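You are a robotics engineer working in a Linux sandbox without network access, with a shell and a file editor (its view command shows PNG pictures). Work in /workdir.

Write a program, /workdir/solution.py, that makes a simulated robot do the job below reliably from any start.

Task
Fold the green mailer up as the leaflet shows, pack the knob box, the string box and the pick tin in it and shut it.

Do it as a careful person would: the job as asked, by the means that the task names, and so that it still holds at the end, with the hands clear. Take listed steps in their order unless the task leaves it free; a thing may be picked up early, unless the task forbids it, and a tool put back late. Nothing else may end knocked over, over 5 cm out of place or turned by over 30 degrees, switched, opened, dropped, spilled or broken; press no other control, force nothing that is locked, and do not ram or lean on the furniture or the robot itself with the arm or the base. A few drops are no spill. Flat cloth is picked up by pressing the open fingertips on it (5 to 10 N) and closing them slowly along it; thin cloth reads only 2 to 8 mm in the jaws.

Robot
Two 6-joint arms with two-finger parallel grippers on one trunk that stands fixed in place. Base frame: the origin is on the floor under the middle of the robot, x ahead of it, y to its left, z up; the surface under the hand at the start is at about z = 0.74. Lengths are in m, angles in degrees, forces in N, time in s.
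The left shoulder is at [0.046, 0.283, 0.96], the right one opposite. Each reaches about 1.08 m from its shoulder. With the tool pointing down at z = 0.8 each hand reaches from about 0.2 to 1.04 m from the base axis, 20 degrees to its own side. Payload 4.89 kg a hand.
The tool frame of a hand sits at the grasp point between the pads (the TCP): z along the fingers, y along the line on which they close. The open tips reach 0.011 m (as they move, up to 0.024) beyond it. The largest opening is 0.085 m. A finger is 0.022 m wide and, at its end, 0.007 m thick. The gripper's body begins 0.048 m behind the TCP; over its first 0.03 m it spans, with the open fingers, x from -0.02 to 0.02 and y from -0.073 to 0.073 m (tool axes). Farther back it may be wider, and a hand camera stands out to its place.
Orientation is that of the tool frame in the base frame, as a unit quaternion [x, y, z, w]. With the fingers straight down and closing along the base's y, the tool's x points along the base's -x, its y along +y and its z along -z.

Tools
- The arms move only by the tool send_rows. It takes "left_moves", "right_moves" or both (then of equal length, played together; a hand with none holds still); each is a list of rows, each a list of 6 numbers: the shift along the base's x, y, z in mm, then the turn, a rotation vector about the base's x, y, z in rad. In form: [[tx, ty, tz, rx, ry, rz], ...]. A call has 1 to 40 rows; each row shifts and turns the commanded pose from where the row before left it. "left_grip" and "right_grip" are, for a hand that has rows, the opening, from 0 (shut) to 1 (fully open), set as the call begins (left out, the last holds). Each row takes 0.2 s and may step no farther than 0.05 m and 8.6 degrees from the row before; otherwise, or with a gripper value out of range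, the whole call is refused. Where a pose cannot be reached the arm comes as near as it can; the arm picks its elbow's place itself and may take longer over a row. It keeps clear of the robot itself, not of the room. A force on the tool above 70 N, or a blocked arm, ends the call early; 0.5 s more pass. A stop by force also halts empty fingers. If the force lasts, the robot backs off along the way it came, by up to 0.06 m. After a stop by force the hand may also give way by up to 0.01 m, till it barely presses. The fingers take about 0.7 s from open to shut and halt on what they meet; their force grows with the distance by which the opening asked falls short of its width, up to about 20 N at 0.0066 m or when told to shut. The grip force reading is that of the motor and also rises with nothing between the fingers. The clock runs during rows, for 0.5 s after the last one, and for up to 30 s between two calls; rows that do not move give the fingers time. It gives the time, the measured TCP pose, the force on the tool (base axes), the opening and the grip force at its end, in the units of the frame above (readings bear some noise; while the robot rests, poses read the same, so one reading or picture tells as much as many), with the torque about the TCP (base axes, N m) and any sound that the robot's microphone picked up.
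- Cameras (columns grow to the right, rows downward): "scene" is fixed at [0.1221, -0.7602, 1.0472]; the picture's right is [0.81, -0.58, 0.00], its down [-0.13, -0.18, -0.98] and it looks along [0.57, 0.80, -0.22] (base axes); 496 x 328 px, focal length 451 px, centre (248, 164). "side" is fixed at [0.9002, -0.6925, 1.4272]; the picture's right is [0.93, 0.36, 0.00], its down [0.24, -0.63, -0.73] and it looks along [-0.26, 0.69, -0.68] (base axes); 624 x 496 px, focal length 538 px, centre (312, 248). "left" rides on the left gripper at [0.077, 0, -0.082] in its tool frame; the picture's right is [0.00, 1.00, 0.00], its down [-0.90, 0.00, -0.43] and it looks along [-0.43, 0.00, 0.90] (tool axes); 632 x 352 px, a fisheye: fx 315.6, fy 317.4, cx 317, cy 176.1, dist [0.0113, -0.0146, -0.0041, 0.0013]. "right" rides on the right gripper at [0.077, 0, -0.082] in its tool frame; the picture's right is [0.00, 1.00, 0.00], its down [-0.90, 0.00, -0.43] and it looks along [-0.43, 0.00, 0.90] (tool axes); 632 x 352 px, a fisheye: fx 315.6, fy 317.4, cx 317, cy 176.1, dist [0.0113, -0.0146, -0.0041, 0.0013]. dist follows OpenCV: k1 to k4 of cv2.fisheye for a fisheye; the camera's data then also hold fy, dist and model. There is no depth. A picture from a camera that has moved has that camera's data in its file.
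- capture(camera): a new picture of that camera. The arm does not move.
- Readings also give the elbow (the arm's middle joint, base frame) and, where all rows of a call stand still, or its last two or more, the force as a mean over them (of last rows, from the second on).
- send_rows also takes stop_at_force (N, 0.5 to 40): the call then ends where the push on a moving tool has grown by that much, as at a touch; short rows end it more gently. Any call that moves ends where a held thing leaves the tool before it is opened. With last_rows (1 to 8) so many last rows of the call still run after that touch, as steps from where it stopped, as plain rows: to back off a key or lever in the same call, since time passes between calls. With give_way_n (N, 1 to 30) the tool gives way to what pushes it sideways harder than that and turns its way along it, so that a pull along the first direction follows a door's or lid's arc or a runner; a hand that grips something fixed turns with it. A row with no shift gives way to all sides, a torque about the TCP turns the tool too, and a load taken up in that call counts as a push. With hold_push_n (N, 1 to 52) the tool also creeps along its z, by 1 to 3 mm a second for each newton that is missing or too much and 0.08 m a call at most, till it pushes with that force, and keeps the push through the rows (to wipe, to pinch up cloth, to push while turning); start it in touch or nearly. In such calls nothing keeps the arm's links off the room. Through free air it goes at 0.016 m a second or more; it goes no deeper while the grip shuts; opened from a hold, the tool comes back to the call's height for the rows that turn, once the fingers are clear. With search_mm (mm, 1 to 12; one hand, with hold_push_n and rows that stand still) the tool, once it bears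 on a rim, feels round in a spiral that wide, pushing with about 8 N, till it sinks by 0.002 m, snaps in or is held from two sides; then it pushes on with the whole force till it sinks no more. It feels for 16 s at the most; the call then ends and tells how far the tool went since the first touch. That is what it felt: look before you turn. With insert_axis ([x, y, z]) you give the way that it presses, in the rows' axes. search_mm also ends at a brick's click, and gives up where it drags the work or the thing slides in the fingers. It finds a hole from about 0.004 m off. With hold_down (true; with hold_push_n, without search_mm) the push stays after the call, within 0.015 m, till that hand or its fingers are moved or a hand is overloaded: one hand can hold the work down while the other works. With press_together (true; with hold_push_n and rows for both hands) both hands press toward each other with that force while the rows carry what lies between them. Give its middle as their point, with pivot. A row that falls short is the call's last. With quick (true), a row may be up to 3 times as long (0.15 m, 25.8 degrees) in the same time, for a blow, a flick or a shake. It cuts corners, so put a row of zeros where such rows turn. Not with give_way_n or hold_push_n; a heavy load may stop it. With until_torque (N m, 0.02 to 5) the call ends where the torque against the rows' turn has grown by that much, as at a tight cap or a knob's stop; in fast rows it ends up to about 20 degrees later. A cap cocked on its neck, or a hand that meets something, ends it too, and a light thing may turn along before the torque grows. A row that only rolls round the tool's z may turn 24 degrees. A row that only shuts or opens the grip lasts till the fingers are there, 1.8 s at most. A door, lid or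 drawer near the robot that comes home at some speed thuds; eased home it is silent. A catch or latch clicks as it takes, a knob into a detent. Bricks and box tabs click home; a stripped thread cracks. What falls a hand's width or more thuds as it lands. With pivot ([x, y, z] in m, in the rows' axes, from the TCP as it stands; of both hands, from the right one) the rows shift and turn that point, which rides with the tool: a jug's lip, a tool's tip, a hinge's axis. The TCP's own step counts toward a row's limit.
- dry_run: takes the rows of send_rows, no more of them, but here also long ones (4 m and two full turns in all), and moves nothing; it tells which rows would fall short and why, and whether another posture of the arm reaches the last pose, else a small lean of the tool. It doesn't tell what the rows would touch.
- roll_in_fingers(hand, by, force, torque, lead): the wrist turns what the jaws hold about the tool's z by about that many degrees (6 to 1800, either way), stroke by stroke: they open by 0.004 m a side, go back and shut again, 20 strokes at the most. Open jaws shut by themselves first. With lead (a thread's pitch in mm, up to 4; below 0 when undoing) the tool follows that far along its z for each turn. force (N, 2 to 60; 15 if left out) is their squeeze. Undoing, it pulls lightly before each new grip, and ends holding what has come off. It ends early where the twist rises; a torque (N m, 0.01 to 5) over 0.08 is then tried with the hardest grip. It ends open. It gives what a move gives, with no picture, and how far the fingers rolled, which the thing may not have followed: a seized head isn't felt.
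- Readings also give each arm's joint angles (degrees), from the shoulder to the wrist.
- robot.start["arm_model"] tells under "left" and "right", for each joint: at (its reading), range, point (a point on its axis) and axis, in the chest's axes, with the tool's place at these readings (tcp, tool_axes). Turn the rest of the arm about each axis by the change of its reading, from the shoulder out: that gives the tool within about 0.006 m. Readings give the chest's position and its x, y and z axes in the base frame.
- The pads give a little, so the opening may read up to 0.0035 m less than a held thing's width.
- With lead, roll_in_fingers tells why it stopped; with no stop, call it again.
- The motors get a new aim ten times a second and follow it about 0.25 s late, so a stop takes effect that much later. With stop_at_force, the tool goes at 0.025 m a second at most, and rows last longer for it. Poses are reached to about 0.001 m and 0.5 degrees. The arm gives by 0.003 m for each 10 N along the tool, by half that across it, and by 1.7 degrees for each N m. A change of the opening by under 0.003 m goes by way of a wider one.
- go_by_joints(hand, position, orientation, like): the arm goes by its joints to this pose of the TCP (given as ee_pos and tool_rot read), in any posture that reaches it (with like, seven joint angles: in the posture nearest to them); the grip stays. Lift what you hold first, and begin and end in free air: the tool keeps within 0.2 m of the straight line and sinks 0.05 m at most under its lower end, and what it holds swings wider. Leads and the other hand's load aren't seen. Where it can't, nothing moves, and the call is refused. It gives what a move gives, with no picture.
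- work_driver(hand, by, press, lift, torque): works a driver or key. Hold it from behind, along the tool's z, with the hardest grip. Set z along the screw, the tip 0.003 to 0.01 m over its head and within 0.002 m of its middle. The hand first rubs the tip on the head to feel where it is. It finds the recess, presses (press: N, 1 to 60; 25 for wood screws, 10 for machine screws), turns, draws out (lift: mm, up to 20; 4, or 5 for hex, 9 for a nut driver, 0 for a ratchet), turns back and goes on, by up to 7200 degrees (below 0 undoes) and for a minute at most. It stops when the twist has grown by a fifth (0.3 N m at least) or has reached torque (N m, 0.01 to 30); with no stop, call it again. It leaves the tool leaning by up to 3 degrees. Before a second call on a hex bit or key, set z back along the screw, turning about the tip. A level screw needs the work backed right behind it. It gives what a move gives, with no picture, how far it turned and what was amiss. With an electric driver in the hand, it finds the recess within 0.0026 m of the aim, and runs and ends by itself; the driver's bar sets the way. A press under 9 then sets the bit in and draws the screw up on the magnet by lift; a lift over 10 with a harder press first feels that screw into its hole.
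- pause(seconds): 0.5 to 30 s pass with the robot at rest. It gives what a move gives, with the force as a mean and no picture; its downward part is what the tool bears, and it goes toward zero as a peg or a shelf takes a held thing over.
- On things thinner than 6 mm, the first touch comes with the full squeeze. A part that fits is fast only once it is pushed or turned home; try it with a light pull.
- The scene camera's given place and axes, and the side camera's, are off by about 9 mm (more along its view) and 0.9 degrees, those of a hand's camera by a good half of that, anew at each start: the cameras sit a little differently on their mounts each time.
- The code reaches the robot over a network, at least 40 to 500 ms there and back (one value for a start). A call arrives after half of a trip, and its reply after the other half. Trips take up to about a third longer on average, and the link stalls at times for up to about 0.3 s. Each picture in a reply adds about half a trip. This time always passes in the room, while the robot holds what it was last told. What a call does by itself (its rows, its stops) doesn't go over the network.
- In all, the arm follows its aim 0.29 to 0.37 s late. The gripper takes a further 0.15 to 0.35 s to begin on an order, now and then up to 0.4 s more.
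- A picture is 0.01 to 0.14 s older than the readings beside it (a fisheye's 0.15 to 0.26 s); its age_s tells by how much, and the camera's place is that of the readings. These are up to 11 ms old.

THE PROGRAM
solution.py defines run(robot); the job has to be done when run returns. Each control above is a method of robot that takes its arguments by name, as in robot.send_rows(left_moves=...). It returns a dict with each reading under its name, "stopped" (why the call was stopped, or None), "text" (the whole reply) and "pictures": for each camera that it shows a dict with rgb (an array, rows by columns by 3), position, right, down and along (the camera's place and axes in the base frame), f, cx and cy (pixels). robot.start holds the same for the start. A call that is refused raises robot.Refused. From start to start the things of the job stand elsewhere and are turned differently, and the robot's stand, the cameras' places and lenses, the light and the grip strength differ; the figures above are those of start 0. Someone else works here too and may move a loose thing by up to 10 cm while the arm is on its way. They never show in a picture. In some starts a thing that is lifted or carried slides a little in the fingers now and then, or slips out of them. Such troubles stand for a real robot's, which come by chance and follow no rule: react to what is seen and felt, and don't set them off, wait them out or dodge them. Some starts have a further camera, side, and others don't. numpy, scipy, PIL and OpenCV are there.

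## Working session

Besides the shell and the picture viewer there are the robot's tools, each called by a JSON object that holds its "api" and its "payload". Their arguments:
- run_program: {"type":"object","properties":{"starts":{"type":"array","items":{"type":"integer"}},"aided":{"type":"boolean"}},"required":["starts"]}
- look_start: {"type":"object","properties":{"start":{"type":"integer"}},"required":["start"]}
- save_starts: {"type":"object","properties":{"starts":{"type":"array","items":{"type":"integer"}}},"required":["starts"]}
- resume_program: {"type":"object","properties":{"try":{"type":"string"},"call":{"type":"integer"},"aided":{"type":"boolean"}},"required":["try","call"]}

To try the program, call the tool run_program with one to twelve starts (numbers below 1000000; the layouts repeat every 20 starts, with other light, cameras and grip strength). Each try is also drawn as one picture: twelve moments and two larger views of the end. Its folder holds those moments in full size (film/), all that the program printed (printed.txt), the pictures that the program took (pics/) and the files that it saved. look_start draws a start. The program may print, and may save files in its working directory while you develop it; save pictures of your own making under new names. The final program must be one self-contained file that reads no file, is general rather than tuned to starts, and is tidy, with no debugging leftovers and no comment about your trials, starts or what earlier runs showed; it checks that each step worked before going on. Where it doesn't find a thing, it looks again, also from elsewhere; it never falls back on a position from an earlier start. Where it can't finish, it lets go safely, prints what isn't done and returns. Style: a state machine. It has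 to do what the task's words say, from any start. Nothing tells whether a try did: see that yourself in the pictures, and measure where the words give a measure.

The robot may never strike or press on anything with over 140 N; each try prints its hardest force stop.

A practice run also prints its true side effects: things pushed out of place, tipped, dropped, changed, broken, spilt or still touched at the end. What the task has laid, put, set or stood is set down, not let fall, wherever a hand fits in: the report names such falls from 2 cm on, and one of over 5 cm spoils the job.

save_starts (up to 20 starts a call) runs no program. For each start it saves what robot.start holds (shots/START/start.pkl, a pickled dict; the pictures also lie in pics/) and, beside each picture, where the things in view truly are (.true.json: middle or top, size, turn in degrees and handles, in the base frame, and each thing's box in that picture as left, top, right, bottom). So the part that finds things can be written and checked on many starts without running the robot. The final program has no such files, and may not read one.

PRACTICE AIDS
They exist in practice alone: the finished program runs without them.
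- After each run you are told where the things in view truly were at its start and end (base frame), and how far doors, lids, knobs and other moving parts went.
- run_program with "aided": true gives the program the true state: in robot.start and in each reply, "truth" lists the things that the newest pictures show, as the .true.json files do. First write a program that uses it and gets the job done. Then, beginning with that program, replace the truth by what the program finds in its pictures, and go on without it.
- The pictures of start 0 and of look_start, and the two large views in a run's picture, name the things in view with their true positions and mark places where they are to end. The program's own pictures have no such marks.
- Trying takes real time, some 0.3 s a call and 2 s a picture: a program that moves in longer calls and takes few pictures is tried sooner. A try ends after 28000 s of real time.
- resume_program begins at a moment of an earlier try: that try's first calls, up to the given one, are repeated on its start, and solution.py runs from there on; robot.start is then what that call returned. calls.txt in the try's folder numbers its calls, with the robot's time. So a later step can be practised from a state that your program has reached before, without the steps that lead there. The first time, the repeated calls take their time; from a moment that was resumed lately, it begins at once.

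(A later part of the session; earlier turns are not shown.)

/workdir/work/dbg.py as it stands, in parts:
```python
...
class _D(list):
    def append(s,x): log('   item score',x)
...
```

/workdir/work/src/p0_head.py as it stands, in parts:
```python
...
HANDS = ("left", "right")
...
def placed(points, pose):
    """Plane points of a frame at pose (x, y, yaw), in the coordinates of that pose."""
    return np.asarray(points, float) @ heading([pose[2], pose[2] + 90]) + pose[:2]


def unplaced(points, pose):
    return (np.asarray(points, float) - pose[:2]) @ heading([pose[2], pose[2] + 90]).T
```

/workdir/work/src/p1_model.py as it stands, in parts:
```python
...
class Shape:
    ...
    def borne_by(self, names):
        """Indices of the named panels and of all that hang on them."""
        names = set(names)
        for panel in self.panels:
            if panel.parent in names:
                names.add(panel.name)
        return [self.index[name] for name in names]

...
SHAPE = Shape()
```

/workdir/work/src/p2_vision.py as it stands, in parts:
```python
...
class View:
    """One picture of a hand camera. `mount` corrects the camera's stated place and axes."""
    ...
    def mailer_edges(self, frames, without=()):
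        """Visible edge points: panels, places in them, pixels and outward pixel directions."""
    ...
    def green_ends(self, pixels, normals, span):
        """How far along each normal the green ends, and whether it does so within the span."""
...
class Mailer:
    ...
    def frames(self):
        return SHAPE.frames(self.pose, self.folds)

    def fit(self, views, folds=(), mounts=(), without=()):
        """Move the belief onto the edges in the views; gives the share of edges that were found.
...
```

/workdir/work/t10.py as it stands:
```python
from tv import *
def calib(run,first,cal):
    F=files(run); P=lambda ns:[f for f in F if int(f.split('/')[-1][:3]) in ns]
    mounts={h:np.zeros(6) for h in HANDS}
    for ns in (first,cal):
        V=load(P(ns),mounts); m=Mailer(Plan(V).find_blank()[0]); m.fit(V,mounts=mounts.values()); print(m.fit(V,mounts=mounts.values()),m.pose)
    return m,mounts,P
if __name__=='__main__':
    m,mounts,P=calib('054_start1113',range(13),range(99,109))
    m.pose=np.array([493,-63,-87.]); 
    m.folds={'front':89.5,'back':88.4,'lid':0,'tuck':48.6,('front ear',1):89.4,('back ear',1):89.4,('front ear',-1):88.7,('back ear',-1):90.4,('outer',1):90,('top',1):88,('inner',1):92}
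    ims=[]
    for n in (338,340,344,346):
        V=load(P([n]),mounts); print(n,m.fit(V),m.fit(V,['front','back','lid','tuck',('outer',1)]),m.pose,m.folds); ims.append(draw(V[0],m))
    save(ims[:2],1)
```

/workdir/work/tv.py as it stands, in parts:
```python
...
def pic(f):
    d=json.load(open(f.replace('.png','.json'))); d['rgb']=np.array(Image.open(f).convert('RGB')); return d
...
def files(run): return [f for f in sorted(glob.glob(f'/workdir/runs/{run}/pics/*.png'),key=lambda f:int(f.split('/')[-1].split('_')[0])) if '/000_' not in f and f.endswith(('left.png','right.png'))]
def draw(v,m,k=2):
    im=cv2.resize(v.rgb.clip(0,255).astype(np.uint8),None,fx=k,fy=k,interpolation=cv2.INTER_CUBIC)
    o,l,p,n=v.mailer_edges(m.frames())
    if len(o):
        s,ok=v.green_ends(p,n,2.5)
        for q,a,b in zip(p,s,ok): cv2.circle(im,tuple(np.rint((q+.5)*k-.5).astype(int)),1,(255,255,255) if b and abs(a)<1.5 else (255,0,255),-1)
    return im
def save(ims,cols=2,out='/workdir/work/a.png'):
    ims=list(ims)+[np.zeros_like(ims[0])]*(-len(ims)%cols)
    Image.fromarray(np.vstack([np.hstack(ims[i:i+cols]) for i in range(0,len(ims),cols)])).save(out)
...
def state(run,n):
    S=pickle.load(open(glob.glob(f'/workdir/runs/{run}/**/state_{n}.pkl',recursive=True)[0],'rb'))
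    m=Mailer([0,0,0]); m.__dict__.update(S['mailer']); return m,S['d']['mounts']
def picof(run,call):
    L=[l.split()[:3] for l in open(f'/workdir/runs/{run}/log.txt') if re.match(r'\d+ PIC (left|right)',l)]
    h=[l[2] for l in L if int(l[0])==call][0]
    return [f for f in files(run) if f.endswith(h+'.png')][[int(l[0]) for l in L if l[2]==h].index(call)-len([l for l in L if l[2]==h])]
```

View /workdir/work/a.png

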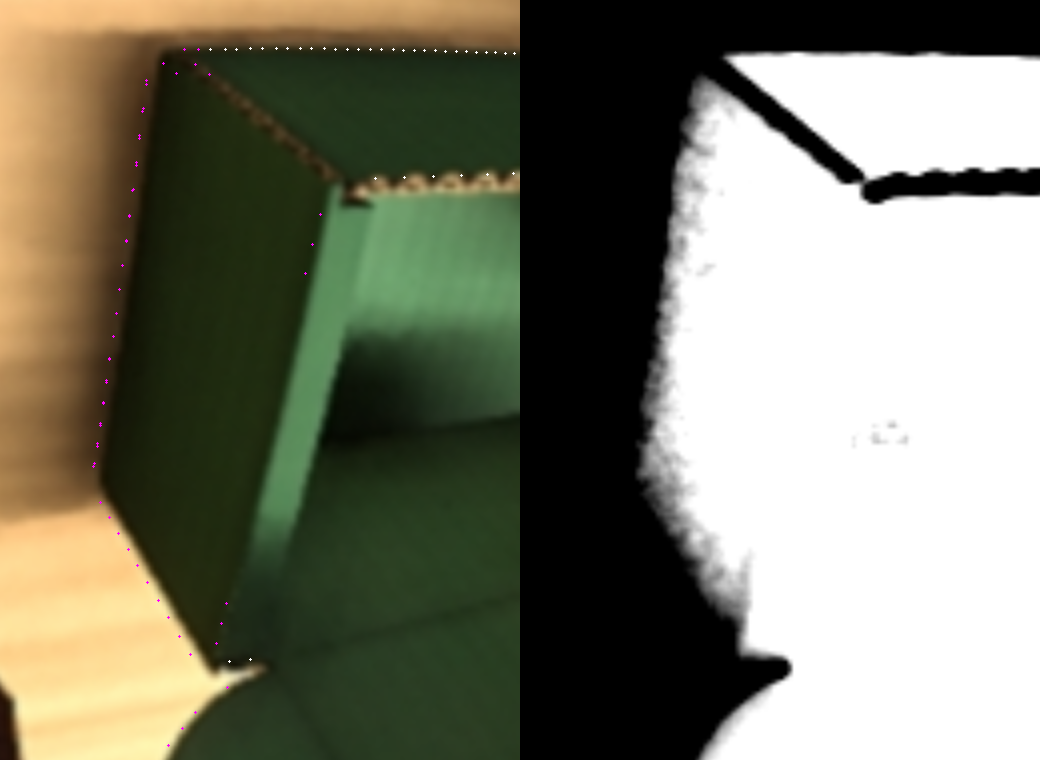

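```bash
cd /workdir/work; cat > t12.py <<'EOF'
from tv import *
np.set_printoptions(precision=0)
R=[]
for d in sorted(glob.glob('/workdir/runs/04[4-9]_*')+glob.glob('/workdir/runs/05[04]_*')):
    run=d.split('/')[-1]; F=files(run)
    if len(F)<80 or not F[-1].endswith('right.png'): continue
    v=View(pic(F[-1]),'right',np.zeros(6)); r,g,b=cv2.split(v.rgb)
    warm=(r > g) & (g > 1.2 * b) & (r > 90) & (r < 250)
    q=np.percentile((g/(r+1e-3))[warm],[10,25,50])
    fing=np.median(v.rgb[300:345,200:430].reshape(-1,3),0); pad=np.median(v.rgb[225:270,300:310].reshape(-1,3),0)
    # leftmost card pixels
    W=[]
    for y in range(120,160):
        xs=np.flatnonzero(v.green[y,345:]>0.9)
        if len(xs): W.append(v.rgb[y,345+xs[0]+4])
    W=np.median(W,0)
    R.append((q[1],f"{run:14s} wood {q[0]:.2f} {q[1]:.2f} {q[2]:.2f} fing {fing} {fing[1]/fing[0]:.2f} pad {pad} {pad[1]/pad[0]:.2f} wall {W} {W[1]/W[0]:.2f}"))
for _,s in sorted(R): print(s)
EOF
python t12.py; cat src/p3_table.py
```

```text
049_start603   wood 0.74 0.75 0.77 fing [34. 26. 17.] 0.76 pad [105.  87.  66.] 0.82 wall [18. 26.  9.] 1.41
048_start500   wood 0.75 0.76 0.78 fing [30. 25. 18.] 0.82 pad [21. 16. 10.] 0.76 wall [18. 26.  9.] 1.43
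050_start1018  wood 0.76 0.77 0.79 fing [23. 18. 13.] 0.80 pad [27. 21. 13.] 0.80 wall [13. 20.  7.] 1.56
049_start612   wood 0.76 0.77 0.78 fing [20. 15.  9.] 0.74 pad [68. 55. 40.] 0.80 wall [13. 19.  5.] 1.45
050_start1019  wood 0.76 0.78 0.79 fing [209. 161. 101.] 0.77 pad [227. 175. 109.] 0.77 wall [20. 28. 10.] 1.39
050_start1004  wood 0.76 0.78 0.82 fing [31. 23. 15.] 0.75 pad [100.  80.  58.] 0.80 wall [29. 38. 14.] 1.31
050_start1008  wood 0.77 0.78 0.80 fing [32. 27. 21.] 0.85 pad [108.  94.  77.] 0.87 wall [16. 25.  9.] 1.56
049_start602   wood 0.77 0.79 0.80 fing [21. 16. 10.] 0.76 pad [29. 21. 12.] 0.74 wall [16. 25.  9.] 1.57
044_start203   wood 0.77 0.79 0.80 fing [24. 19. 13.] 0.79 pad [72. 60. 45.] 0.83 wall [13. 19.  6.] 1.54
048_start510   wood 0.78 0.79 0.83 fing [45. 38. 28.] 0.83 pad [136. 118.  94.] 0.87 wall [25. 35. 13.] 1.43
049_start616   wood 0.78 0.79 0.80 fing [28. 22. 16.] 0.80 pad [86. 72. 59.] 0.84 wall [13. 21.  7.] 1.55
048_start518   wood 0.77 0.79 0.81 fing [33. 28. 22.] 0.85 pad [123. 110.  96.] 0.89 wall [12. 19.  6.] 1.63
044_start209   wood 0.78 0.79 0.84 fing [31. 23. 15.] 0.75 pad [95. 72. 39.] 0.76 wall [22. 29. 10.] 1.37
054_start1117  wood 0.78 0.79 0.81 fing [29. 22. 14.] 0.73 pad [42. 30. 18.] 0.73 wall [25. 33. 11.] 1.33
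044_start211   wood 0.78 0.79 0.82 fing [37. 30. 22.] 0.80 pad [26. 19. 11.] 0.72 wall [23. 32. 12.] 1.37
054_start1107  wood 0.79 0.80 0.81 fing [25. 20. 15.] 0.81 pad [84. 72. 61.] 0.86 wall [15. 23.  9.] 1.54
049_start512   wood 0.77 0.80 0.82 fing [22. 18. 11.] 0.80 pad [28. 22. 15.] 0.78 wall [15. 24.  8.] 1.60
054_start1106  wood 0.79 0.80 0.82 fing [27. 23. 18.] 0.84 pad [18. 13.  7.] 0.70 wall [15. 24.  9.] 1.59
048_start515   wood 0.79 0.81 0.83 fing [34. 27. 20.] 0.80 pad [87. 73. 57.] 0.85 wall [23. 32. 12.] 1.41
050_start1013  wood 0.79 0.81 0.82 fing [24. 19. 15.] 0.81 pad [83. 70. 58.] 0.85 wall [17. 26. 10.] 1.54
050_start1015  wood 0.80 0.81 0.82 fing [29. 25. 18.] 0.83 pad [101.  88.  71.] 0.87 wall [17. 25.  9.] 1.49
050_start1005  wood 0.79 0.81 0.82 fing [33. 29. 25.] 0.88 pad [97. 90. 82.] 0.92 wall [20. 33. 17.] 1.66
048_start504   wood 0.80 0.81 0.83 fing [27. 22. 16.] 0.80 pad [81. 68. 54.] 0.84 wall [18. 28. 11.] 1.50
049_start614   wood 0.80 0.81 0.83 fing [21. 17. 12.] 0.82 pad [127. 101.  68.] 0.79 wall [10. 17.  6.] 1.73
054_start1103  wood 0.80 0.81 0.83 fing [32. 27. 21.] 0.85 pad [98. 88. 74.] 0.90 wall [16. 26.  9.] 1.59
054_start1105  wood 0.80 0.81 0.83 fing [20. 16. 10.] 0.79 pad [62. 55. 45.] 0.88 wall [12. 20.  6.] 1.58
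044_start201   wood 0.80 0.82 0.83 fing [33. 29. 24.] 0.86 pad [119. 107.  96.] 0.90 wall [20. 30. 13.] 1.52
054_start1102  wood 0.81 0.82 0.83 fing [19. 16. 11.] 0.82 pad [16. 13.  7.] 0.79 wall [12. 20.  7.] 1.77
054_start1116  wood 0.81 0.82 0.84 fing [29. 25. 18.] 0.86 pad [93. 82. 67.] 0.89 wall [18. 29. 12.] 1.61
049_start601   wood 0.81 0.82 0.84 fing [26. 22. 16.] 0.84 pad [63. 54. 42.] 0.86 wall [18. 28. 11.] 1.56
044_start217   wood 0.81 0.82 0.84 fing [28. 23. 17.] 0.84 pad [87. 76. 61.] 0.88 wall [17. 26. 10.] 1.54
049_start202   wood 0.81 0.82 0.84 fing [31. 24. 15.] 0.76 pad [96. 80. 59.] 0.83 wall [27. 39. 16.] 1.44
048_start513   wood 0.81 0.82 0.84 fing [24. 21. 19.] 0.91 pad [84. 78. 73.] 0.92 wall [13. 22. 10.] 1.78
050_start1010  wood 0.82 0.83 0.84 fing [23. 21. 17.] 0.90 pad [84. 77. 66.] 0.92 wall [11. 19.  7.] 1.75
048_start205   wood 0.82 0.83 0.84 fing [23. 20. 14.] 0.85 pad [82. 71. 56.] 0.87 wall [15. 24.  8.] 1.59
050_start1000  wood 0.79 0.84 0.89 fing [34. 28. 19.] 0.81 pad [104.  88.  63.] 0.84 wall [26. 37. 15.] 1.40
050_start1012  wood 0.82 0.84 0.85 fing [19. 16. 12.] 0.85 pad [70. 63. 52.] 0.90 wall [13. 22.  8.] 1.73
049_start611   wood 0.78 0.84 0.88 fing [41. 31. 20.] 0.76 pad [43. 29. 19.] 0.68 wall [33. 43. 15.] 1.30
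048_start508   wood 0.83 0.84 0.85 fing [37. 35. 31.] 0.94 pad [126. 122. 114.] 0.96 wall [15. 26. 11.] 1.74
049_start609   wood 0.83 0.84 0.86 fing [22. 19. 14.] 0.87 pad [29. 26. 19.] 0.89 wall [14. 23.  9.] 1.64
044_start216   wood 0.83 0.84 0.88 fing [35. 28. 20.] 0.81 pad [101.  87.  66.] 0.86 wall [27. 37. 15.] 1.39
050_start1006  wood 0.83 0.84 0.86 fing [34. 29. 23.] 0.88 pad [88. 79. 65.] 0.90 wall [20. 31. 12.] 1.56
054_start1111  wood 0.84 0.85 0.86 fing [30. 26. 21.] 0.87 pad [83. 74. 61.] 0.90 wall [15. 24.  9.] 1.58
050_start1007  wood 0.84 0.85 0.86 fing [28. 25. 19.] 0.87 pad [93. 85. 71.] 0.91 wall [15. 24.  8.] 1.59
049_start617   wood 0.84 0.85 0.86 fing [24. 24. 21.] 0.97 pad [84. 82. 74.] 0.98 wall [11. 21.  8.] 1.94
048_start507   wood 0.84 0.85 0.87 fing [20. 18. 13.] 0.90 pad [50. 45. 38.] 0.92 wall [13. 22.  7.] 1.72
054_start1109  wood 0.83 0.86 0.90 fing [38. 34. 25.] 0.88 pad [99. 90. 74.] 0.91 wall [28. 39. 16.] 1.39
054_start1114  wood 0.83 0.86 0.92 fing [44. 40. 32.] 0.91 pad [52. 48. 38.] 0.91 wall [24. 36. 15.] 1.49
054_start1101  wood 0.85 0.86 0.87 fing [21. 19. 16.] 0.92 pad [63. 59. 53.] 0.94 wall [11. 21.  8.] 1.85
048_start506   wood 0.88 0.89 0.90 fing [30. 29. 25.] 0.98 pad [71. 71. 65.] 1.00 wall [17. 31. 14.] 1.81


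# ---------------------------------------------------------------- seeing the table

class Plan:
    """A top view of the table, put together from several views."""

    CELL, CORNER, SIZE = 4.0, np.array([80.0, -720.0]), (280, 340)

    def __init__(self, views):
        self.views = views
        self.grid = self.CORNER + self.CELL * np.dstack(np.meshgrid(*map(np.arange, self.SIZE)))

    def layers(self, images, height=0.0):
        """Each view's image laid on the plane at that height, and where that view is clear."""
        points = np.dstack([self.grid, np.full(self.grid.shape[:2], height)])
        pixels = [view.project(points) for view in self.views]
        return (np.array([sample(np.float32(image), p) for image, p in zip(images, pixels)]),
                np.array([sample(view.clear, p) > 0.99 for view, p in zip(self.views, pixels)]))

    def share(self, masks, height=0.0):
        values, clear = self.layers(masks, height)
        return np.float32((values * clear).sum(0) / np.maximum(clear.sum(0), 1))

    def at(self, image, points):
        return sample(image, (points - self.CORNER) / self.CELL)

    def find_blank(self):
        """Pose of the flat blank and how well its outline covers the green there (0 to 1)."""
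        green = 2 * self.share([view.green for view in self.views], CARD) - 1
        reach = int(SHAPE.REACH / self.CELL)
        offsets = self.CELL * np.dstack(np.meshgrid(*[np.arange(-reach, reach + 1)] * 2))
        results = []
        for yaw in range(-180, 180, 3):
            inside = SHAPE.panel_at(unplaced(offsets, (0, 0, yaw))) != 255
            match = cv2.filter2D(green, -1, np.float32(inside / inside.sum()))
            _, best, _, (column, row) = cv2.minMaxLoc(match)
            results.append((best, *self.grid[row, column], yaw))
        best = max(results)
        return np.array(best[1:]), best[0]

    def rise(self):
        """Slope toward brighter wood, as far as most views agree on it."""
        warmth, clear = self.layers([np.log(np.maximum(2 * v.rgb[..., 0] - v.rgb[..., 2], 30))
                                     for v in self.views])
        hidden = ~ndimage.binary_erosion(clear, np.ones((1, 5, 5)))
        return np.dstack([np.ma.median(np.ma.array(ndimage.gaussian_filter(
            warmth, (0, 1, 1), order), mask=hidden), 0).filled(0) for order in ((0, 0, 1), (0, 1, 0))])

    def find_corner(self, pose):
        """Pose of the table's near right corner (x away from the robot, y to its left)."""
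        rise = np.float32(self.rise())
        steps = np.arange(-800, 600, self.CELL)
        offsets = np.dstack(np.meshgrid(steps, steps))
        results = []
        for yaw in range(-80, 81):
            frame = np.array([*pose[:2], yaw])
            inward = np.clip(self.at(rise, placed(offsets, frame))
                             @ heading([yaw, yaw + 90]).T, -0.06, 0.06)
            score = sum(ndimage.uniform_filter1d(inward[..., k], 151, k, origin=-75) for k in (0, 1))
            bears_blank = np.all(offsets < unplaced(placed(SHAPE.points, pose), frame).min(0) + 40, -1)
            before_robot = offsets[..., 0] > unplaced((0, 0), frame)[0] + 130
            _, best, _, (column, row) = cv2.minMaxLoc(score * bears_blank * before_robot)
            results.append((best, *placed(offsets[row, column], frame), yaw))
        return np.array(max(results)[1:])

    def bare_wood(self):
        masks = []
        for view in self.views:
            red, blue = view.tint()
            palest = np.where(view.rgb[..., 0] > 245, 0.42, 0.24)
            masks.append((abs(red) < 0.22) & (blue - red < palest) & (blue > -0.3)
                         & (view.rgb[..., 0] > 0.45 * view.wood[0]))
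        wood = self.layers(masks)[0].sum(0)
        pictured = self.layers([np.ones_like(mask) for mask in masks])[0].sum(0)
        return (wood > 0.3 * pictured) & (np.linalg.norm(self.rise(), axis=-1) < 0.05)

    def around(self, place, radius):
        return np.linalg.norm(self.grid - place[:2], axis=-1) < radius

    def find_item(self, item, within, expected=None, least=0.75):
        """The item's best pose among the places where its colour shows or it is expected, or None."""
        colour = self.share([item.colour(*view.tint()) for view in self.views], item.height * 0.8)
        spot = (ndimage.gaussian_filter(colour, 4) - 1.5 * ndimage.gaussian_filter(colour, 12)) * within
        places = [] if expected is None else [expected[:2]]
        for _ in range(3):
            _, best, _, (column, row) = cv2.minMaxLoc(spot)
            if best > 0.04:
                places.append(self.grid[row, column])
            cv2.circle(spot, (column, row), 10, 0, -1)
        score, pose = max((fit_item(item, self.views, place) for place in places),
                          key=lambda fit: fit[0], default=(0, None))
        DEBUG.append(round(float(score), 2))
        return pose if score > least else None


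# `colour` tells an item's pixels by their tint; `contrast` rates a step in log RGB from around it onto it.
Item = namedtuple("Item", "name length width height colour contrast",
                  defaults=[lambda step: 2 * np.linalg.norm(step, axis=-1)])
STRING_BOX = Item("string box", 78, 46, 18, lambda red, blue: blue > np.maximum(0.72 + red, 0.3 - 0.4 * red))
PICK_TIN = Item("pick tin", 60, 40, 17, lambda red, blue: (blue < -0.22) & (abs(red + 0.05) < 0.17),
                lambda step: np.maximum(step @ (1, 3, -4.5), 0))
KNOB_BOX = Item("knob box", 74, 44, 22, lambda red, blue: (red > 0.2) & (blue > 0.15 - 0.4 * red))
ITEMS = (STRING_BOX, PICK_TIN, KNOB_BOX)


def lattice(x0, x1, y0, y1, step=8):
    return np.array([(x, y) for x in np.linspace(x0, x1, 2 + int((x1 - x0) / step))
                     for y in np.linspace(y0, y1, 2 + int((y1 - y0) / step))])


def footprint(item, pose, margin=0):
    x, y = item.length / 2 + margin, item.width / 2 + margin
    return placed(lattice(-x, x, -y, y), pose)


def fit_item(item, views, near):
    """How well outline and colour fit an item that lies flat near a place, and its pose there."""
    sides = np.repeat([(1, 0), (-1, 0), (0, 1), (0, -1)], 7, 0)
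    size = np.array([item.length, item.width]) / 2
    rim = (sides + sides[:, ::-1] * np.tile(np.linspace(-0.75, 0.75, 7), 4)[:, None]) * size
    corner = np.asarray(near) - 90
    patch = np.dstack([*np.meshgrid(*(corner[:, None] + np.arange(181))),
                       np.full((181, 181), item.height)])
    seen = []
    for view in views:
        pixels = view.project(patch)
        clear = sample(view.clear, pixels)
        if clear[60:120, 60:120].mean() > 0.6:
            colour = sample(np.float32(item.colour(*view.tint())), pixels)
            seen.append((view.eye(), np.dstack([np.log(sample(view.rgb, pixels) + 20), colour, clear])))

    def scores(shifts, yaw):
        """Contrast along the outline in the better half of the views; glare may spoil the others."""
        outward, each = placed(sides, (0, 0, yaw)), []
        top = placed(rim, (*near, yaw)) + shifts[:, None]
        for eye, image in seen:
            facing = np.sum((eye[:2] - top) * outward, -1, keepdims=True) > 0
            edge = top + facing * (eye[:2] - top) * item.height / eye[2] - corner
            inner, outer = sample(image, edge - 2 * outward), sample(image, edge + 2 * outward)
            contrast = np.tanh(item.contrast((inner - outer)[..., :3]))
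            beyond = sample(image, edge + 4 * outward)[..., 3]
            each.append(np.sum(contrast * (1 - 0.7 * beyond) * outer[..., 4], 1)
                        / np.sum(0.75 * outer[..., 4] + 0.25, 1))
        return np.sort(each, 0)[len(each) // 2:].mean(0)

    if not seen:
        return 0, None
    best = (0, 0, 0, 0)
    for span, step, turns in ((20, 2.5, range(0, 180, 6)), (2.5, 0.8, range(-5, 6))):
        shifts, results = lattice(-span, span, -span, span, step) + best[1:3], []
        for yaw in best[3] + np.array(turns):
            score = scores(shifts, yaw)
            results.append((score.max(), *shifts[score.argmax()], yaw))
        best = max(results)
    pose = np.array([*(near + np.array(best[1:3])), best[3]])
    coloured = max(sample(image, footprint(item, pose, -2) - corner)[:, 3].mean() for _, image in seen)
    return (best[0] > 0.4) * (best[0] + coloured / 2), pose
```

```bash
cd /workdir/work; nproc; grep -E "SEE|==" /workdir/runs/049_start611/log.txt | tail -62 | cut -c1-150; ls /workdir/runs/049_start611 | head -40 | tr '\n' ' '
```

```text
2
== 58 104s fold up the front wall 0
  SEE 66 r [0.86, 0.86, 0.9] [-0.7  0.6 -0.3] F=1(0)
== 75 137s fold up the front wall 1
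  SEE 77 r [0.87, 0.87, 0.91] [-1.   0.3 -0.3] F=1(-0)
  SEE 90 r [0.87, 0.86, 0.89] [-0.7  0.6  0.6] F=24(25)
  SEE 100 r [0.88, 0.88, 0.87] [-0.9 -0.7  0.8] F=89(90)
== 100 189s bend the tuck flap 0
  SEE 111 r [0.82, 0.86, 0.87] [-0.5 -0.9  0.8] F=89 TF=-1(0)
  SEE 127 r [0.86, 0.86, 0.87] [-1.3 -1.   0.9] F=89 TF=23(25)
  SEE 133 r [0.85, 0.85, 0.85] [-1.5 -1.1  0.8] F=89 TF=45(45)
== 133 257s raise the back wall 0
  SEE 144 r [0.88, 0.87, 0.85] [-0.8 -0.5  0.8] B=-0(-0)
  SEE 155 r [0.89, 0.87, 0.9] [-0.6 -0.7  0.6] B=34(33)
== 155 316s fold up the back wall 0
  SEE 168 r [0.85, 0.85, 0.92] [-0.7 -1.3  0.6] B=34
  SEE 178 r [0.92, 0.92, 0.86] [ 0.5 -0.3  0.7] F=78 lFE=-27(-32) B=91(92) lBE=-30(-27)
== 178 377s fold in the right ears 0
  SEE 179 r [0.87, 0.87, 0.87] [ 0.4 -0.3  0.6] F=78 lFE=-28(-32) lBE=-30(-27)
  SEE 180 r [0.86, 0.87, 0.86] [ 0.2 -0.4  0.7] F=78 lFE=-27(-32) lBE=-30(-27)
  SEE 184 r [0.9, 0.91, 0.81] [ 1.1 -0.7  0.6] F=78 lFE=-27(-32) B=80(81) rBE=87 lBE=-30(-27)
  SEE 185 r [0.78, 0.77, 0.77] [ 1.2 -0.8  0.6] F=78 lFE=-27(-32) lBE=-30(-27)
  SEE 189 r [0.79, 0.81, 0.83] [ 0.8 -1.   0.6] F=83 rFE=86(89) lFE=-29(-32) B=81
  SEE 195 r [0.81, 0.81, 0.82, 0.84, 0.84, 0.85] [ 0.1 -0.9  0.6] F=83(83) rFE=94 lFE=-28(-32)
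== 195 420s fold in the left ears 0
  SEE 200 l [0.9, 0.92, 0.91] [-1.  -0.4  0.4]
  SEE 206 l [0.88, 0.89, 0.89] [-1.  -0.6  0.4] F=83 B=81
  SEE 210 l [0.85, 0.85, 0.89] [-1.2 -0.5  0.4] F=83 B=82 lBE=87
  SEE 211 l [0.86, 0.88, 0.88] [-1.3 -0.4  0.4] F=83 B=84 rBE=86(89)
  SEE 215 l [0.91, 0.9, 0.9] [-1.5 -0.8  0.4] F=84 lFE=91(92) B=84 rBE=85(89)
== 215 469s lock the right side wall 0
  SEE 220 r [0.8, 0.78, 0.79] [ 1.  -0.3  0.4] F=84 B=82
  SEE 228 r [0.9, 0.91, 0.8] [ 0.3 -0.5  0.4] F=84(84) B=81(81) lBE=91(88)
  SEE 238 r [0.92, 0.92, 0.78] [ 0.4 -0.5  0.5] F=90(90) B=88(89) lBE=92(88)
  SEE 252 r [0.76, 0.81, 0.77] [ 0.9 -0.7  0.4] rFE=91(95) lBE=93(88) rI=15
  SEE 274 r [0.6, 0.79, 0.78] [ 1.6 -0.8  0.2] B=85(88) LID=3(-1) lBE=94(88) rO=90
== 274 599s lock the left side wall 0
  SEE 279 l [0.75, 0.85, 0.87] [-2.3 -2.1  0. ] F=89 lFE=89(92) B=91
  SEE 286 l [0.88, 0.88, 0.83] [-2.3 -2.1 -0. ] F=89(90) lFE=87(92) B=92(88) LID=-6(-1) rI=92(88) rT=88(92)
  SEE 298 l [0.85, 0.85, 0.85] [-2.5 -1.2 -0.1] lFE=85(92) LID=-5(-1) rI=92(88) rT=88(92) rO=93(90) lI=18
  SEE 340 l [0.82, 0.83, 0.85] [-3.3 -1.8 -0.2] rI=92(87) rT=88(92) lO=90
== 340 744s pack the string box 0
  SEE 345 r [0.67, 0.78, 0.78] [ 1.7 -1.4 -0.1] F=89 lFE=85(89) B=86 lBE=86(89) rI=92(87) rT=88(92)
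== 371 805s pack the pick tin 0
  SEE 373 r [0.81, 0.8, 0.8] [ 1.8 -1.   0.2] F=89 lFE=85(89) B=86 lBE=86(89) rI=92(87) rT=88(92)
== 399 862s pack the knob box 0
  SEE 401 r [0.78, 0.78, 0.78] [ 1.9 -1.3  0.1] F=89 lFE=85(89) B=86 lBE=86(89) rI=92(87) rT=88(92)
== 420 899s make room for the lid's wings 0
== 451 947s fold in the right wing 0
  SEE 453 r [0.78, 0.78, 0.78] [ 1.7 -1.   0.1] F=90 lFE=85(89) B=86 lBE=86(89) rI=92(87) rT=88(92)
  SEE 459 r [0.83, 0.83, 0.83] [ 2.2 -1.4  0.3] lFE=85(90) B=85(88) LID=3(-1) lBE=86(89) rT=88(92) rW=-1(0)
  SEE 463 r [0.72, 0.79, 0.75] [ 2.5 -0.7  0.2] lFE=85(90) B=84(86) LID=4(-2) lBE=86(89) rT=88(92) rW=87(89)
  SEE 467 r [0.69, 0.75, 0.71] [ 2.5 -1.2  0.1] lFE=85(90) B=81(84) LID=5(-2) lBE=86(90) rT=88(92) rW=92(93)
== 467 987s fold in the left wing 0
  SEE 472 l [0.91, 0.88, 0.87] [-2.4 -1.8 -0.2] F=89 lFE=85(89) B=84 rI=92(88) rT=88(92) rW=90(93)
  SEE 478 l [0.88, 0.87, 0.86] [-2.9 -1.5 -0.4] rI=92(88) rT=88(92) rW=89(93) lW=-1(0)
  SEE 482 l [0.9, 0.86, 0.86] [-2.9 -2.  -0.3] LID=-5(-1) rI=92(87) rT=88(93) rO=93(90) lW=88(90)
  SEE 486 l [0.88, 0.88, 0.89] [-2.9 -2.5 -0.2] B=88(85) LID=-6(-1) rI=92(87) rT=88(94) lW=92(94)
== 486 1035s shut the lid 0
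  SEE 487 l [0.9, 0.89, 0.89] [-2.6 -2.3 -0.2] LID=-5(-1) rI=92(87) rT=88(94)
  SEE 492 r [0.59, 0.64, 0.64] [ 2.  -1.3 -0.1] F=89 lFE=85(89) B=87 lBE=86(89) rI=92(87) rT=88(93) rW=90(93) lW=99(94)
  SEE 498 r [0.68, 0.66, 0.65] [ 2.3 -1.4 -0.1] lFE=85(90) B=88(85) LID=-6(-1) lBE=86(89) rT=88(93) rW=90(93) lW=100(94)
  SEE 516 r [0.72, 0.76, 0.81] [ 6.9 -0.9  0.1] F=89 lFE=85(90) B=93 LID=84 rI=92(87) rT=88(92) rO=92(90) lO=95(90) rW=90(93) lW=100(94)
calls.txt film film.png log.txt pics printed.txt solution.py state_0.pkl state_100.pkl state_11.pkl state_133.pkl state_155.pkl state_178.pkl state_195.pkl state_215.pkl state_23.pkl state_274.pkl state_340.pkl state_371.pkl state_399.pkl state_420.pkl state_451.pkl state_467.pkl state_486.pkl state_49.pkl state_58.pkl state_75.pkl 
```

```bash
cd /workdir/work; cat > t13.py <<'EOF'
from t10 import *
import tv,copy,os
np.set_printoptions(precision=2)
def cases():
    C=[]
    for d in sorted(glob.glob('/workdir/runs/04[489]_*')):
        run=d.split('/')[-1]; last=None
        for l in open(d+'/log.txt'):
            if l.startswith('  SEE'): last=l
            elif l.startswith('==') and last and last.split()[1]==l.split()[1] and l.split()[-1]=='0':
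                goal=' '.join(l.split()[3:-1])
                if goal not in('lock the left side wall','pack the string box','fold in the left wing','fold in the left ears','bend the tuck flap','lock the right side wall'): continue
                n=int(l.split()[1]); m,mounts=state(run,n); e=np.array(re.findall(r'\[([^\]]*)\]',last)[1].split(),float)
                C.append((goal,run,picof(run,n),m,mounts,np.r_[placed(e[:2],m.pose),m.pose[2]+e[2]]))
    m,mounts,P=calib('054_start1113',range(13),range(99,109))
    m.pose=np.array([493,-63,-87.3]); 
    m.folds={'front':89.5,'back':88.4,'lid':0,'tuck':48.6,('front ear',1):89.4,('back ear',1):89.4,('front ear',-1):88.7,('back ear',-1):90.4,('outer',1):89.5,('top',1):88,('inner',1):92}
    for n in (338,340,344,346): C.append(('1113','1113',P([n])[0],m,mounts,m.pose.copy()))
    return C
def loose(m):
    locked = [(name, side) for side in (1,-1) if m.folds.get(("inner", side), 0) > 85 for name in ("front ear", "back ear", "top", "inner")]
    return [n for n in m.folds if n not in locked]
def own(v,m,name):
    o,_,p,n=v.mailer_edges(m.frames()); s,ok=v.green_ends(p,n,3); return (ok*np.exp(-(s/3)**2)-.3)[np.isin(o,SHAPE.borne_by([name]))].sum()
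def bench(C,Vs,casts=((1,1,1),)):
  for cast in casts:
    for name,V in Vs.items():
        R={}
        for goal,run,f,m,mounts,t in C:
            m=copy.deepcopy(m); m.pose=t.copy(); h='left' if 'left' in f.split('/')[-1] else 'right'; p=pic(f)
            p['rgb']=np.where(p['rgb']>=254,255,(p['rgb']*np.array(cast)).clip(0,255)); v=V(p,h,mounts[h])
            m.fit([v]); m.fit([v],loose(m)); s=m.fit([v],loose(m)); e=unplaced(t[:2],m.pose); k=('outer',1 if h=='right' else -1)
            R.setdefault(goal,[]).append((s,abs(e[0]),abs(e[1]),own(v,m,k)))
        print(cast,name)
        for g,r in R.items(): r=np.array(r); print(f'  {g:26s}',len(r),'mean',r.mean(0),'worst',np.array([r[:,0].min(),r[:,1].max(),r[:,2].max(),r[:,3].min()]))
def variant(margin,cap,fixcard=False):
    class V(View):
        def __init__(s,*a):
            super().__init__(*a); r,g,b=cv2.split(s.rgb)
            dark=(s.rgb.max(2)<75)&(s.green<0.3)&(s.robot>0)&(r>12)
            k=min(1,np.median(g[dark]/r[dark])+margin) if dark.any() else 1
            other=np.maximum(r-np.float32(1-k)*np.minimum(r,cap),b)
            s.green=np.clip(((g - other) / (g + other + 16) - 0.03) / 0.07, 0, 1)
            if fixcard: s.card=s.card-np.float32(fixcard)*np.maximum(r-150,0)
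    return V
if __name__=='__main__':
    C=cases()
    bench(C,{'base':View,'m08':variant(.08,60),'m03':variant(.03,50),'m08c':variant(.08,60,.3)})
EOF
time python t13.py
```

```text
0.9873317498020586 [719.13 -34.96 131.17]
0.9647540983606557 [494.75 -64.6  -87.3 ]
(1, 1, 1) base
  bend the tuck flap         34 mean [ 0.86  0.75  0.96 29.89] worst [ 0.78  1.85  3.18 28.89]
  fold in the left ears      31 mean [ 0.89  1.04  0.61 35.18] worst [ 0.76  2.54  2.01 33.43]
  lock the right side wall   31 mean [ 0.9   1.08  0.72 35.84] worst [ 0.83  2.14  2.31 34.06]
  lock the left side wall    30 mean [ 0.81  1.45  1.04 15.68] worst [0.75 3.14 3.38 5.47]
  pack the string box        30 mean [ 0.87  1.88  1.48 20.26] worst [ 0.79  3.28  2.68 18.73]
  fold in the left wing      26 mean [ 0.8   2.87  1.3  13.48] worst [0.71 6.85 2.91 5.05]
  1113                       4 mean [0.66 4.65 0.26 0.35] worst [ 0.63  5.56  0.51 -1.57]
(1, 1, 1) m08
  bend the tuck flap         34 mean [ 0.86  0.75  0.96 29.89] worst [ 0.78  1.85  3.18 28.84]
  fold in the left ears      31 mean [ 0.89  1.05  0.62 35.15] worst [ 0.78  2.54  2.   33.43]
  lock the right side wall   31 mean [ 0.9   1.1   0.72 35.76] worst [ 0.83  2.23  2.31 34.19]
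  lock the left side wall    30 mean [ 0.81  1.43  1.04 15.84] worst [0.75 3.09 3.38 5.43]
  pack the string box        30 mean [ 0.87  1.88  1.47 20.27] worst [ 0.8   3.29  2.67 18.72]
  fold in the left wing      26 mean [ 0.82  2.66  1.28 13.9 ] worst [0.76 6.73 2.91 5.05]
  1113                       4 mean [ 0.82  2.92  0.23 19.79] worst [ 0.8   3.18  0.47 19.  ]
(1, 1, 1) m03
  bend the tuck flap         34 mean [ 0.86  0.75  0.97 29.87] worst [ 0.78  1.84  3.18 28.89]
  fold in the left ears      31 mean [ 0.88  1.06  0.62 35.12] worst [ 0.79  2.51  2.01 33.29]
  lock the right side wall   31 mean [ 0.89  1.11  0.72 35.69] worst [ 0.83  2.25  2.3  34.18]
  lock the left side wall    30 mean [ 0.81  1.43  1.04 15.83] worst [0.72 3.08 3.38 5.43]
  pack the string box        30 mean [ 0.87  1.88  1.47 19.91] worst [ 0.81  3.32  2.67 16.74]
  fold in the left wing      26 mean [ 0.82  2.64  1.28 13.87] worst [0.75 6.61 2.91 5.06]
  1113                       4 mean [ 0.82  2.91  0.22 19.83] worst [ 0.8   3.15  0.46 19.14]
(1, 1, 1) m08c
  bend the tuck flap         34 mean [ 0.85  0.8   0.83 29.69] worst [ 0.81  1.89  2.47 28.24]
  fold in the left ears      31 mean [ 0.9   0.98  0.64 34.92] worst [ 0.82  2.05  2.11 32.69]
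  lock the right side wall   31 mean [ 0.89  0.61  0.76 35.32] worst [ 0.85  1.37  2.36 33.58]
  lock the left side wall    30 mean [ 0.82  1.29  0.93 15.33] worst [0.76 2.67 2.89 5.39]
  pack the string box        30 mean [ 0.88  1.65  1.45 20.01] worst [ 0.82  3.21  2.67 18.12]
  fold in the left wing      26 mean [ 0.84  2.08  1.18 13.86] worst [0.8  6.68 2.28 5.47]
  1113                       4 mean [ 0.83  2.71  0.12 19.37] worst [ 0.82  2.88  0.22 18.83]
real	1m24.351s
user	1m23.555s
sys	0m0.473s
```

```bash
cd /workdir/work; cat > t14.py <<'EOF'
from t13 import *
C=cases(); V=variant(.08,60,.3); L=[]
for goal,run,f,m,mounts,t in C:
    if goal not in('lock the left side wall','fold in the left wing'): continue
    m=copy.deepcopy(m); m.pose=t.copy(); v=V(pic(f),'right',mounts['right']); m.fit([v]); m.fit([v],loose(m)); s=m.fit([v],loose(m)); e=unplaced(t[:2],m.pose)
    L.append((own(v,m,('outer',1)),abs(e[0]),goal,run,draw(v,m)[100:,640:]))
A=sorted(L,key=lambda x:x[0]); B=sorted(L,key=lambda x:-x[1])
print([a[:4] for a in A[:8]],[a[:4] for a in B[:4]]); save([a[4] for a in A[:3]+B[:1]],2)
bench([c for c in C if c[0] in('lock the left side wall','fold in the left wing','1113','lock the right side wall')],{'base':View,'m08':variant(.08,60),'m08c':V},((1.08,1,.93),(.93,1,1.05)))
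EOF
time python t14.py
```

```text
0.9873317498020586 [719.13 -34.96 131.17]
0.9647540983606557 [494.75 -64.6  -87.3 ]
[(np.float64(5.385826599326786), np.float64(1.8312820204986164), 'lock the left side wall', '044_start203'), (np.float64(5.4739668884100094), np.float64(0.26111901799810683), 'fold in the left wing', '049_start609'), (np.float64(5.933539007850756), np.float64(1.5519303313886297), 'lock the left side wall', '049_start614'), (np.float64(6.110780864067994), np.float64(3.54321319864415), 'fold in the left wing', '049_start603'), (np.float64(6.533904347188042), np.float64(6.682495888002134), 'fold in the left wing', '049_start614'), (np.float64(6.622458760470539), np.float64(0.22577154658744436), 'lock the left side wall', '048_start518'), (np.float64(6.798370139795511), np.float64(3.7727444574077236), 'fold in the left wing', '044_start203'), (np.float64(6.831812825307925), np.float64(2.586655574271029), 'fold in the left wing', '048_start518')] [(np.float64(6.533904347188042), np.float64(6.682495888002134), 'fold in the left wing', '049_start614'), (np.float64(6.798370139795511), np.float64(3.7727444574077236), 'fold in the left wing', '044_start203'), (np.float64(11.656334443436), np.float64(3.672322997654645), 'fold in the left wing', '048_start507'), (np.float64(6.110780864067994), np.float64(3.54321319864415), 'fold in the left wing', '049_start603')]
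(1.08, 1, 0.93) base
  lock the right side wall   31 mean [ 0.9   1.11  0.72 35.94] worst [ 0.81  2.21  2.36 34.63]
  lock the left side wall    30 mean [ 0.81  1.38  0.99 16.14] worst [ 0.66  2.59  3.29 -1.07]
  fold in the left wing      26 mean [ 0.78  2.74  1.22 14.8 ] worst [0.66 8.25 2.73 4.46]
  1113                       4 mean [ 0.54  8.2   0.32 -0.57] worst [ 0.43 13.1   0.6  -3.9 ]
(1.08, 1, 0.93) m08
  lock the right side wall   31 mean [ 0.9   1.13  0.71 35.9 ] worst [ 0.83  2.35  2.37 34.28]
  lock the left side wall    30 mean [ 0.82  1.33  0.99 16.9 ] worst [0.76 2.47 3.29 5.42]
  fold in the left wing      26 mean [ 0.8   2.39  1.2  15.4 ] worst [0.69 6.5  2.73 5.77]
  1113                       4 mean [ 0.78  3.    0.32 10.43] worst [0.74 3.22 0.58 6.83]
(1.08, 1, 0.93) m08c
  lock the right side wall   31 mean [ 0.9   0.67  0.76 35.39] worst [ 0.86  2.    2.42 33.59]
  lock the left side wall    30 mean [ 0.82  1.21  0.82 16.57] worst [0.77 2.47 2.6  5.23]
  fold in the left wing      26 mean [ 0.86  1.69  1.01 15.28] worst [0.82 4.94 2.14 5.85]
  1113                       4 mean [0.82 2.63 0.2  9.67] worst [0.8  3.11 0.51 5.73]
(0.93, 1, 1.05) base
  lock the right side wall   31 mean [ 0.9   1.    0.71 35.76] worst [ 0.83  1.76  2.28 33.85]
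  lock the left side wall    30 mean [ 0.8   1.45  1.05 14.37] worst [0.75 3.18 3.4  5.34]
  fold in the left wing      26 mean [ 0.82  2.85  1.31 12.84] worst [0.73 6.45 2.89 5.28]
  1113                       4 mean [ 0.74  3.55  0.29 15.53] worst [ 0.68  3.79  0.52 14.18]
(0.93, 1, 1.05) m08
  lock the right side wall   31 mean [ 0.9   1.02  0.72 35.71] worst [ 0.82  1.88  2.28 33.91]
  lock the left side wall    30 mean [ 0.8   1.44  1.05 14.34] worst [0.73 3.19 3.4  5.35]
  fold in the left wing      26 mean [ 0.83  2.76  1.3  12.87] worst [0.75 6.44 2.89 5.28]
  1113                       4 mean [ 0.78  3.02  0.23 19.6 ] worst [ 0.76  3.3   0.39 19.09]
(0.93, 1, 1.05) m08c
  lock the right side wall   31 mean [ 0.9   0.55  0.74 35.25] worst [ 0.86  1.29  2.33 33.56]
  lock the left side wall    30 mean [ 0.8   1.3   0.97 13.56] worst [0.75 2.48 3.04 5.22]
  fold in the left wing      26 mean [ 0.84  2.26  1.24 12.78] worst [0.79 6.46 2.72 5.56]
  1113                       4 mean [ 0.79  2.73  0.08 19.6 ] worst [ 0.77  3.2   0.19 19.25]
real	1m10.991s
user	1m10.693s
sys	0m0.430s
```

View /workdir/work/a.png

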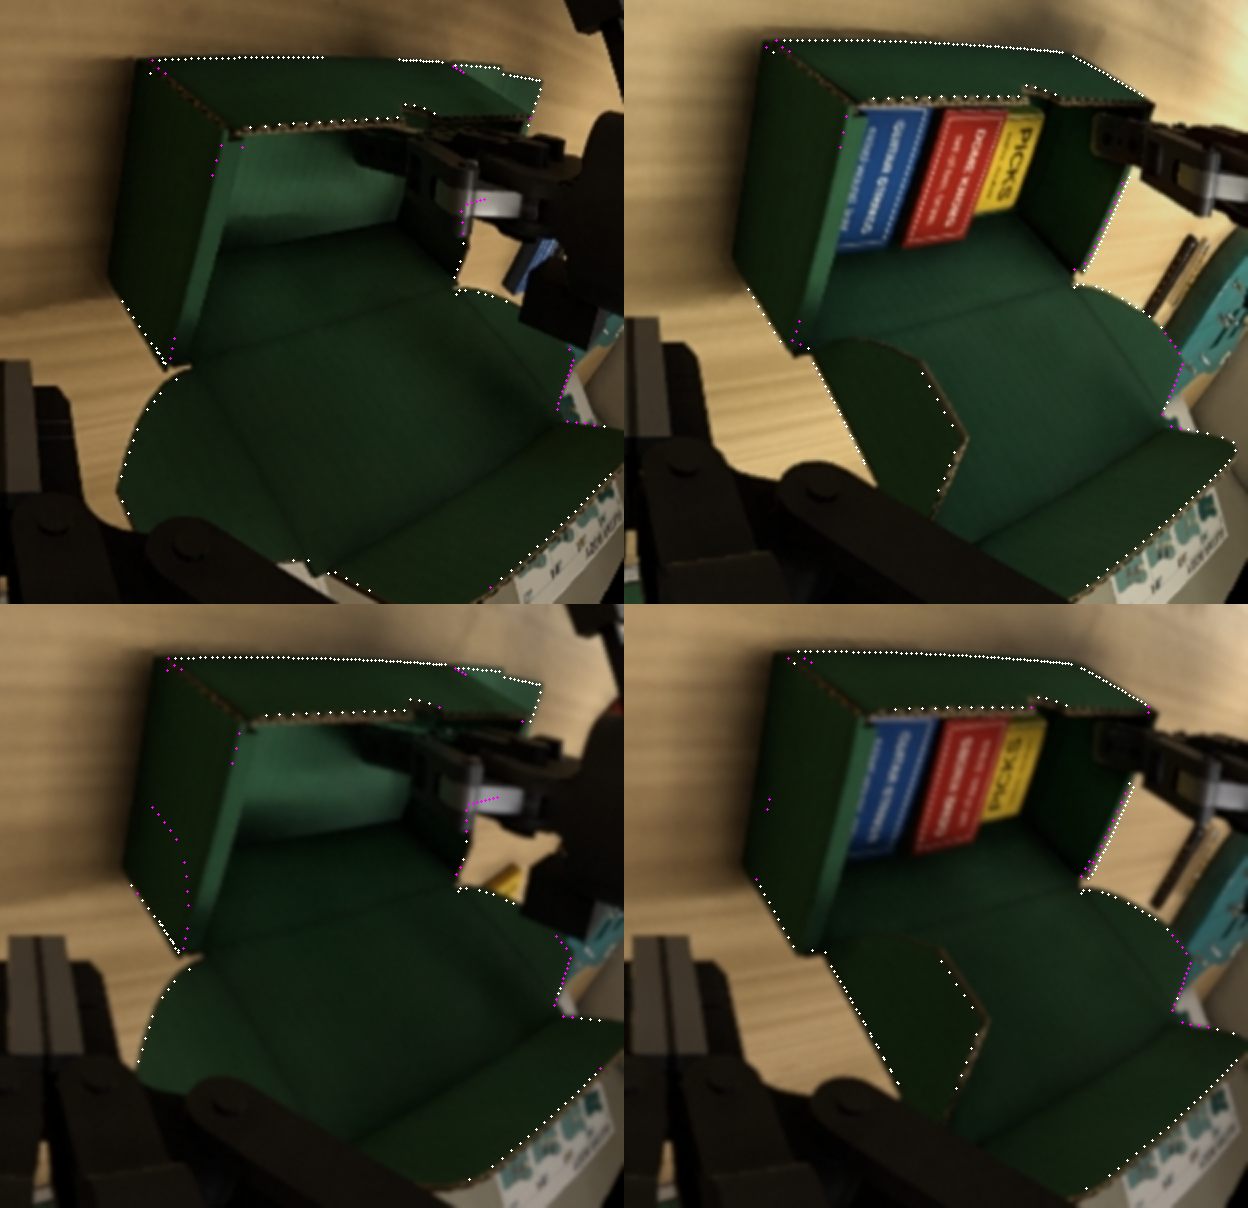

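```bash
cd /workdir/work; cat > t15.py <<'EOF'
from t13 import *
Vs={'base':View,'m08':variant(.08,60),'m08c':variant(.08,60,.3)}
R={k:[] for k in Vs}; R2={k:[] for k in Vs}; R3={k:[] for k in Vs}
for d in sorted(glob.glob('/workdir/runs/04[489]_*')):
    run=d.split('/')[-1]; pics=[]; L=list(open(d+'/log.txt'))
    for i,l in enumerate(L):
        if re.match(r'\d+ PIC (left|right)',l): pics.append((int(l.split()[0]),l.split()[2]))
        if l.startswith('==') and l.split()[-1]=='0':
            goal=' '.join(l.split()[3:-1]); n=int(l.split()[1])
            if goal in('pack the pick tin','pack the knob box','fold in the right wing'):
                for k,V in Vs.items():
                    m,mounts=state(run,n); p0=m.pose.copy(); s=m.fit([V(pic(picof(run,pics[-1][0])),'left',mounts['left'])]); R[k].append((s,*abs(unplaced(p0[:2],m.pose))))
            if goal=='fold up the front wall':
                for k,V in Vs.items():
                    m,mounts=state(run,n); p0=m.pose.copy(); m0={h:mounts[h].copy() for h in HANDS}
                    views=[V(pic(picof(run,c)),h,mounts[h]) for c,h in pics[-6:]]
                    s=m.fit(views,mounts=mounts.values()); R2[k].append((s,*unplaced(p0[:2],m.pose),*(mounts['right']-m0['right'])))
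            if goal=='make room for the work':
                for k,V in Vs.items():
                    m,mounts=state(run,n); p0=m.pose.copy()
                    views=[V(pic(picof(run,c)),h,mounts[h]) for c,h in pics[:6]]
                    s=m.fit(views,mounts=mounts.values()); R3[k].append((s,*abs(unplaced(p0[:2],m.pose))))
for X in (R,R2,R3):
  for k,r in X.items(): r=np.array(r); print(k,len(r),r.mean(0),np.sort(r[:,0])[:5],abs(r[:,1:]).max(0))
print([f.split('/')[-1] for f in files('054_start1117')])
EOF
time python t15.py
```

```text
base 83 [0.77 0.01 0.  ] [0.65 0.65 0.66 0.66 0.67] [0.02 0.01]
m08 83 [0.78 0.01 0.01] [0.66 0.67 0.67 0.67 0.69] [0.19 0.12]
m08c 83 [0.76 0.24 0.04] [0.62 0.64 0.65 0.66 0.66] [1.99 0.12]
base 34 [ 0.96  0.    0.    0.    0.   -0.   -0.    0.   -0.  ] [0.93 0.94 0.94 0.95 0.95] [0.01 0.   0.03 0.04 0.01 0.01 0.   0.  ]
m08 34 [ 0.96  0.    0.    0.    0.01  0.   -0.    0.    0.  ] [0.93 0.94 0.94 0.94 0.94] [0.01 0.01 0.04 0.04 0.02 0.01 0.01 0.  ]
m08c 34 [ 0.96  0.01 -0.07  0.05  0.22  1.21 -0.04 -0.    0.01] [0.95 0.95 0.95 0.95 0.95] [0.22 0.23 0.34 1.08 1.71 0.16 0.04 0.08]
base 35 [0.99 0.01 0.01] [0.96 0.96 0.98 0.98 0.98] [0.03 0.06]
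m08 35 [0.99 0.01 0.01] [0.96 0.96 0.98 0.98 0.98] [0.03 0.04]
m08c 35 [0.99 0.28 0.35] [0.97 0.97 0.98 0.98 0.98] [0.83 1.  ]
['003_left.png', '004_right.png', '007_left.png', '008_right.png', '010_left.png', '011_right.png', '017_left.png', '028_left.png', '032_left.png', '044_left.png', '046_right.png', '047_left.png', '051_left.png', '052_right.png', '060_right.png', '061_left.png', '065_left.png', '066_right.png', '078_right.png', '079_left.png', '083_left.png', '084_right.png', '091_right.png', '092_left.png', '096_left.png', '097_right.png', '105_right.png', '106_left.png', '108_right.png', '109_left.png', '112_right.png', '113_left.png', '115_right.png', '116_left.png', '126_right.png', '141_right.png', '153_right.png', '165_right.png', '183_right.png', '191_right.png', '202_right.png', '215_right.png', '235_right.png', '247_right.png', '248_right.png', '249_right.png', '254_right.png', '255_right.png', '259_right.png', '264_right.png', '269_left.png', '277_left.png', '281_left.png', '282_left.png', '287_left.png', '292_right.png', '300_right.png', '312_right.png', '323_right.png', '345_right.png', '350_left.png', '356_left.png', '373_left.png', '401_left.png', '406_right.png', '409_left.png', '415_right.png', '424_left.png', '431_left.png', '435_right.png', '438_left.png', '445_right.png', '454_left.png', '461_left.png', '465_right.png', '469_left.png', '475_right.png', '483_left.png', '488_left.png', '496_right.png', '500_left.png', '512_left.png', '516_left.png', '527_left.png', '532_right.png', '539_right.png', '543_right.png', '547_right.png', '554_left.png', '560_left.png', '564_left.png', '565_left.png', '571_right.png', '577_right.png', '597_right.png']
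real	1m4.267s
user	1m2.927s
sys	0m0.654s
```

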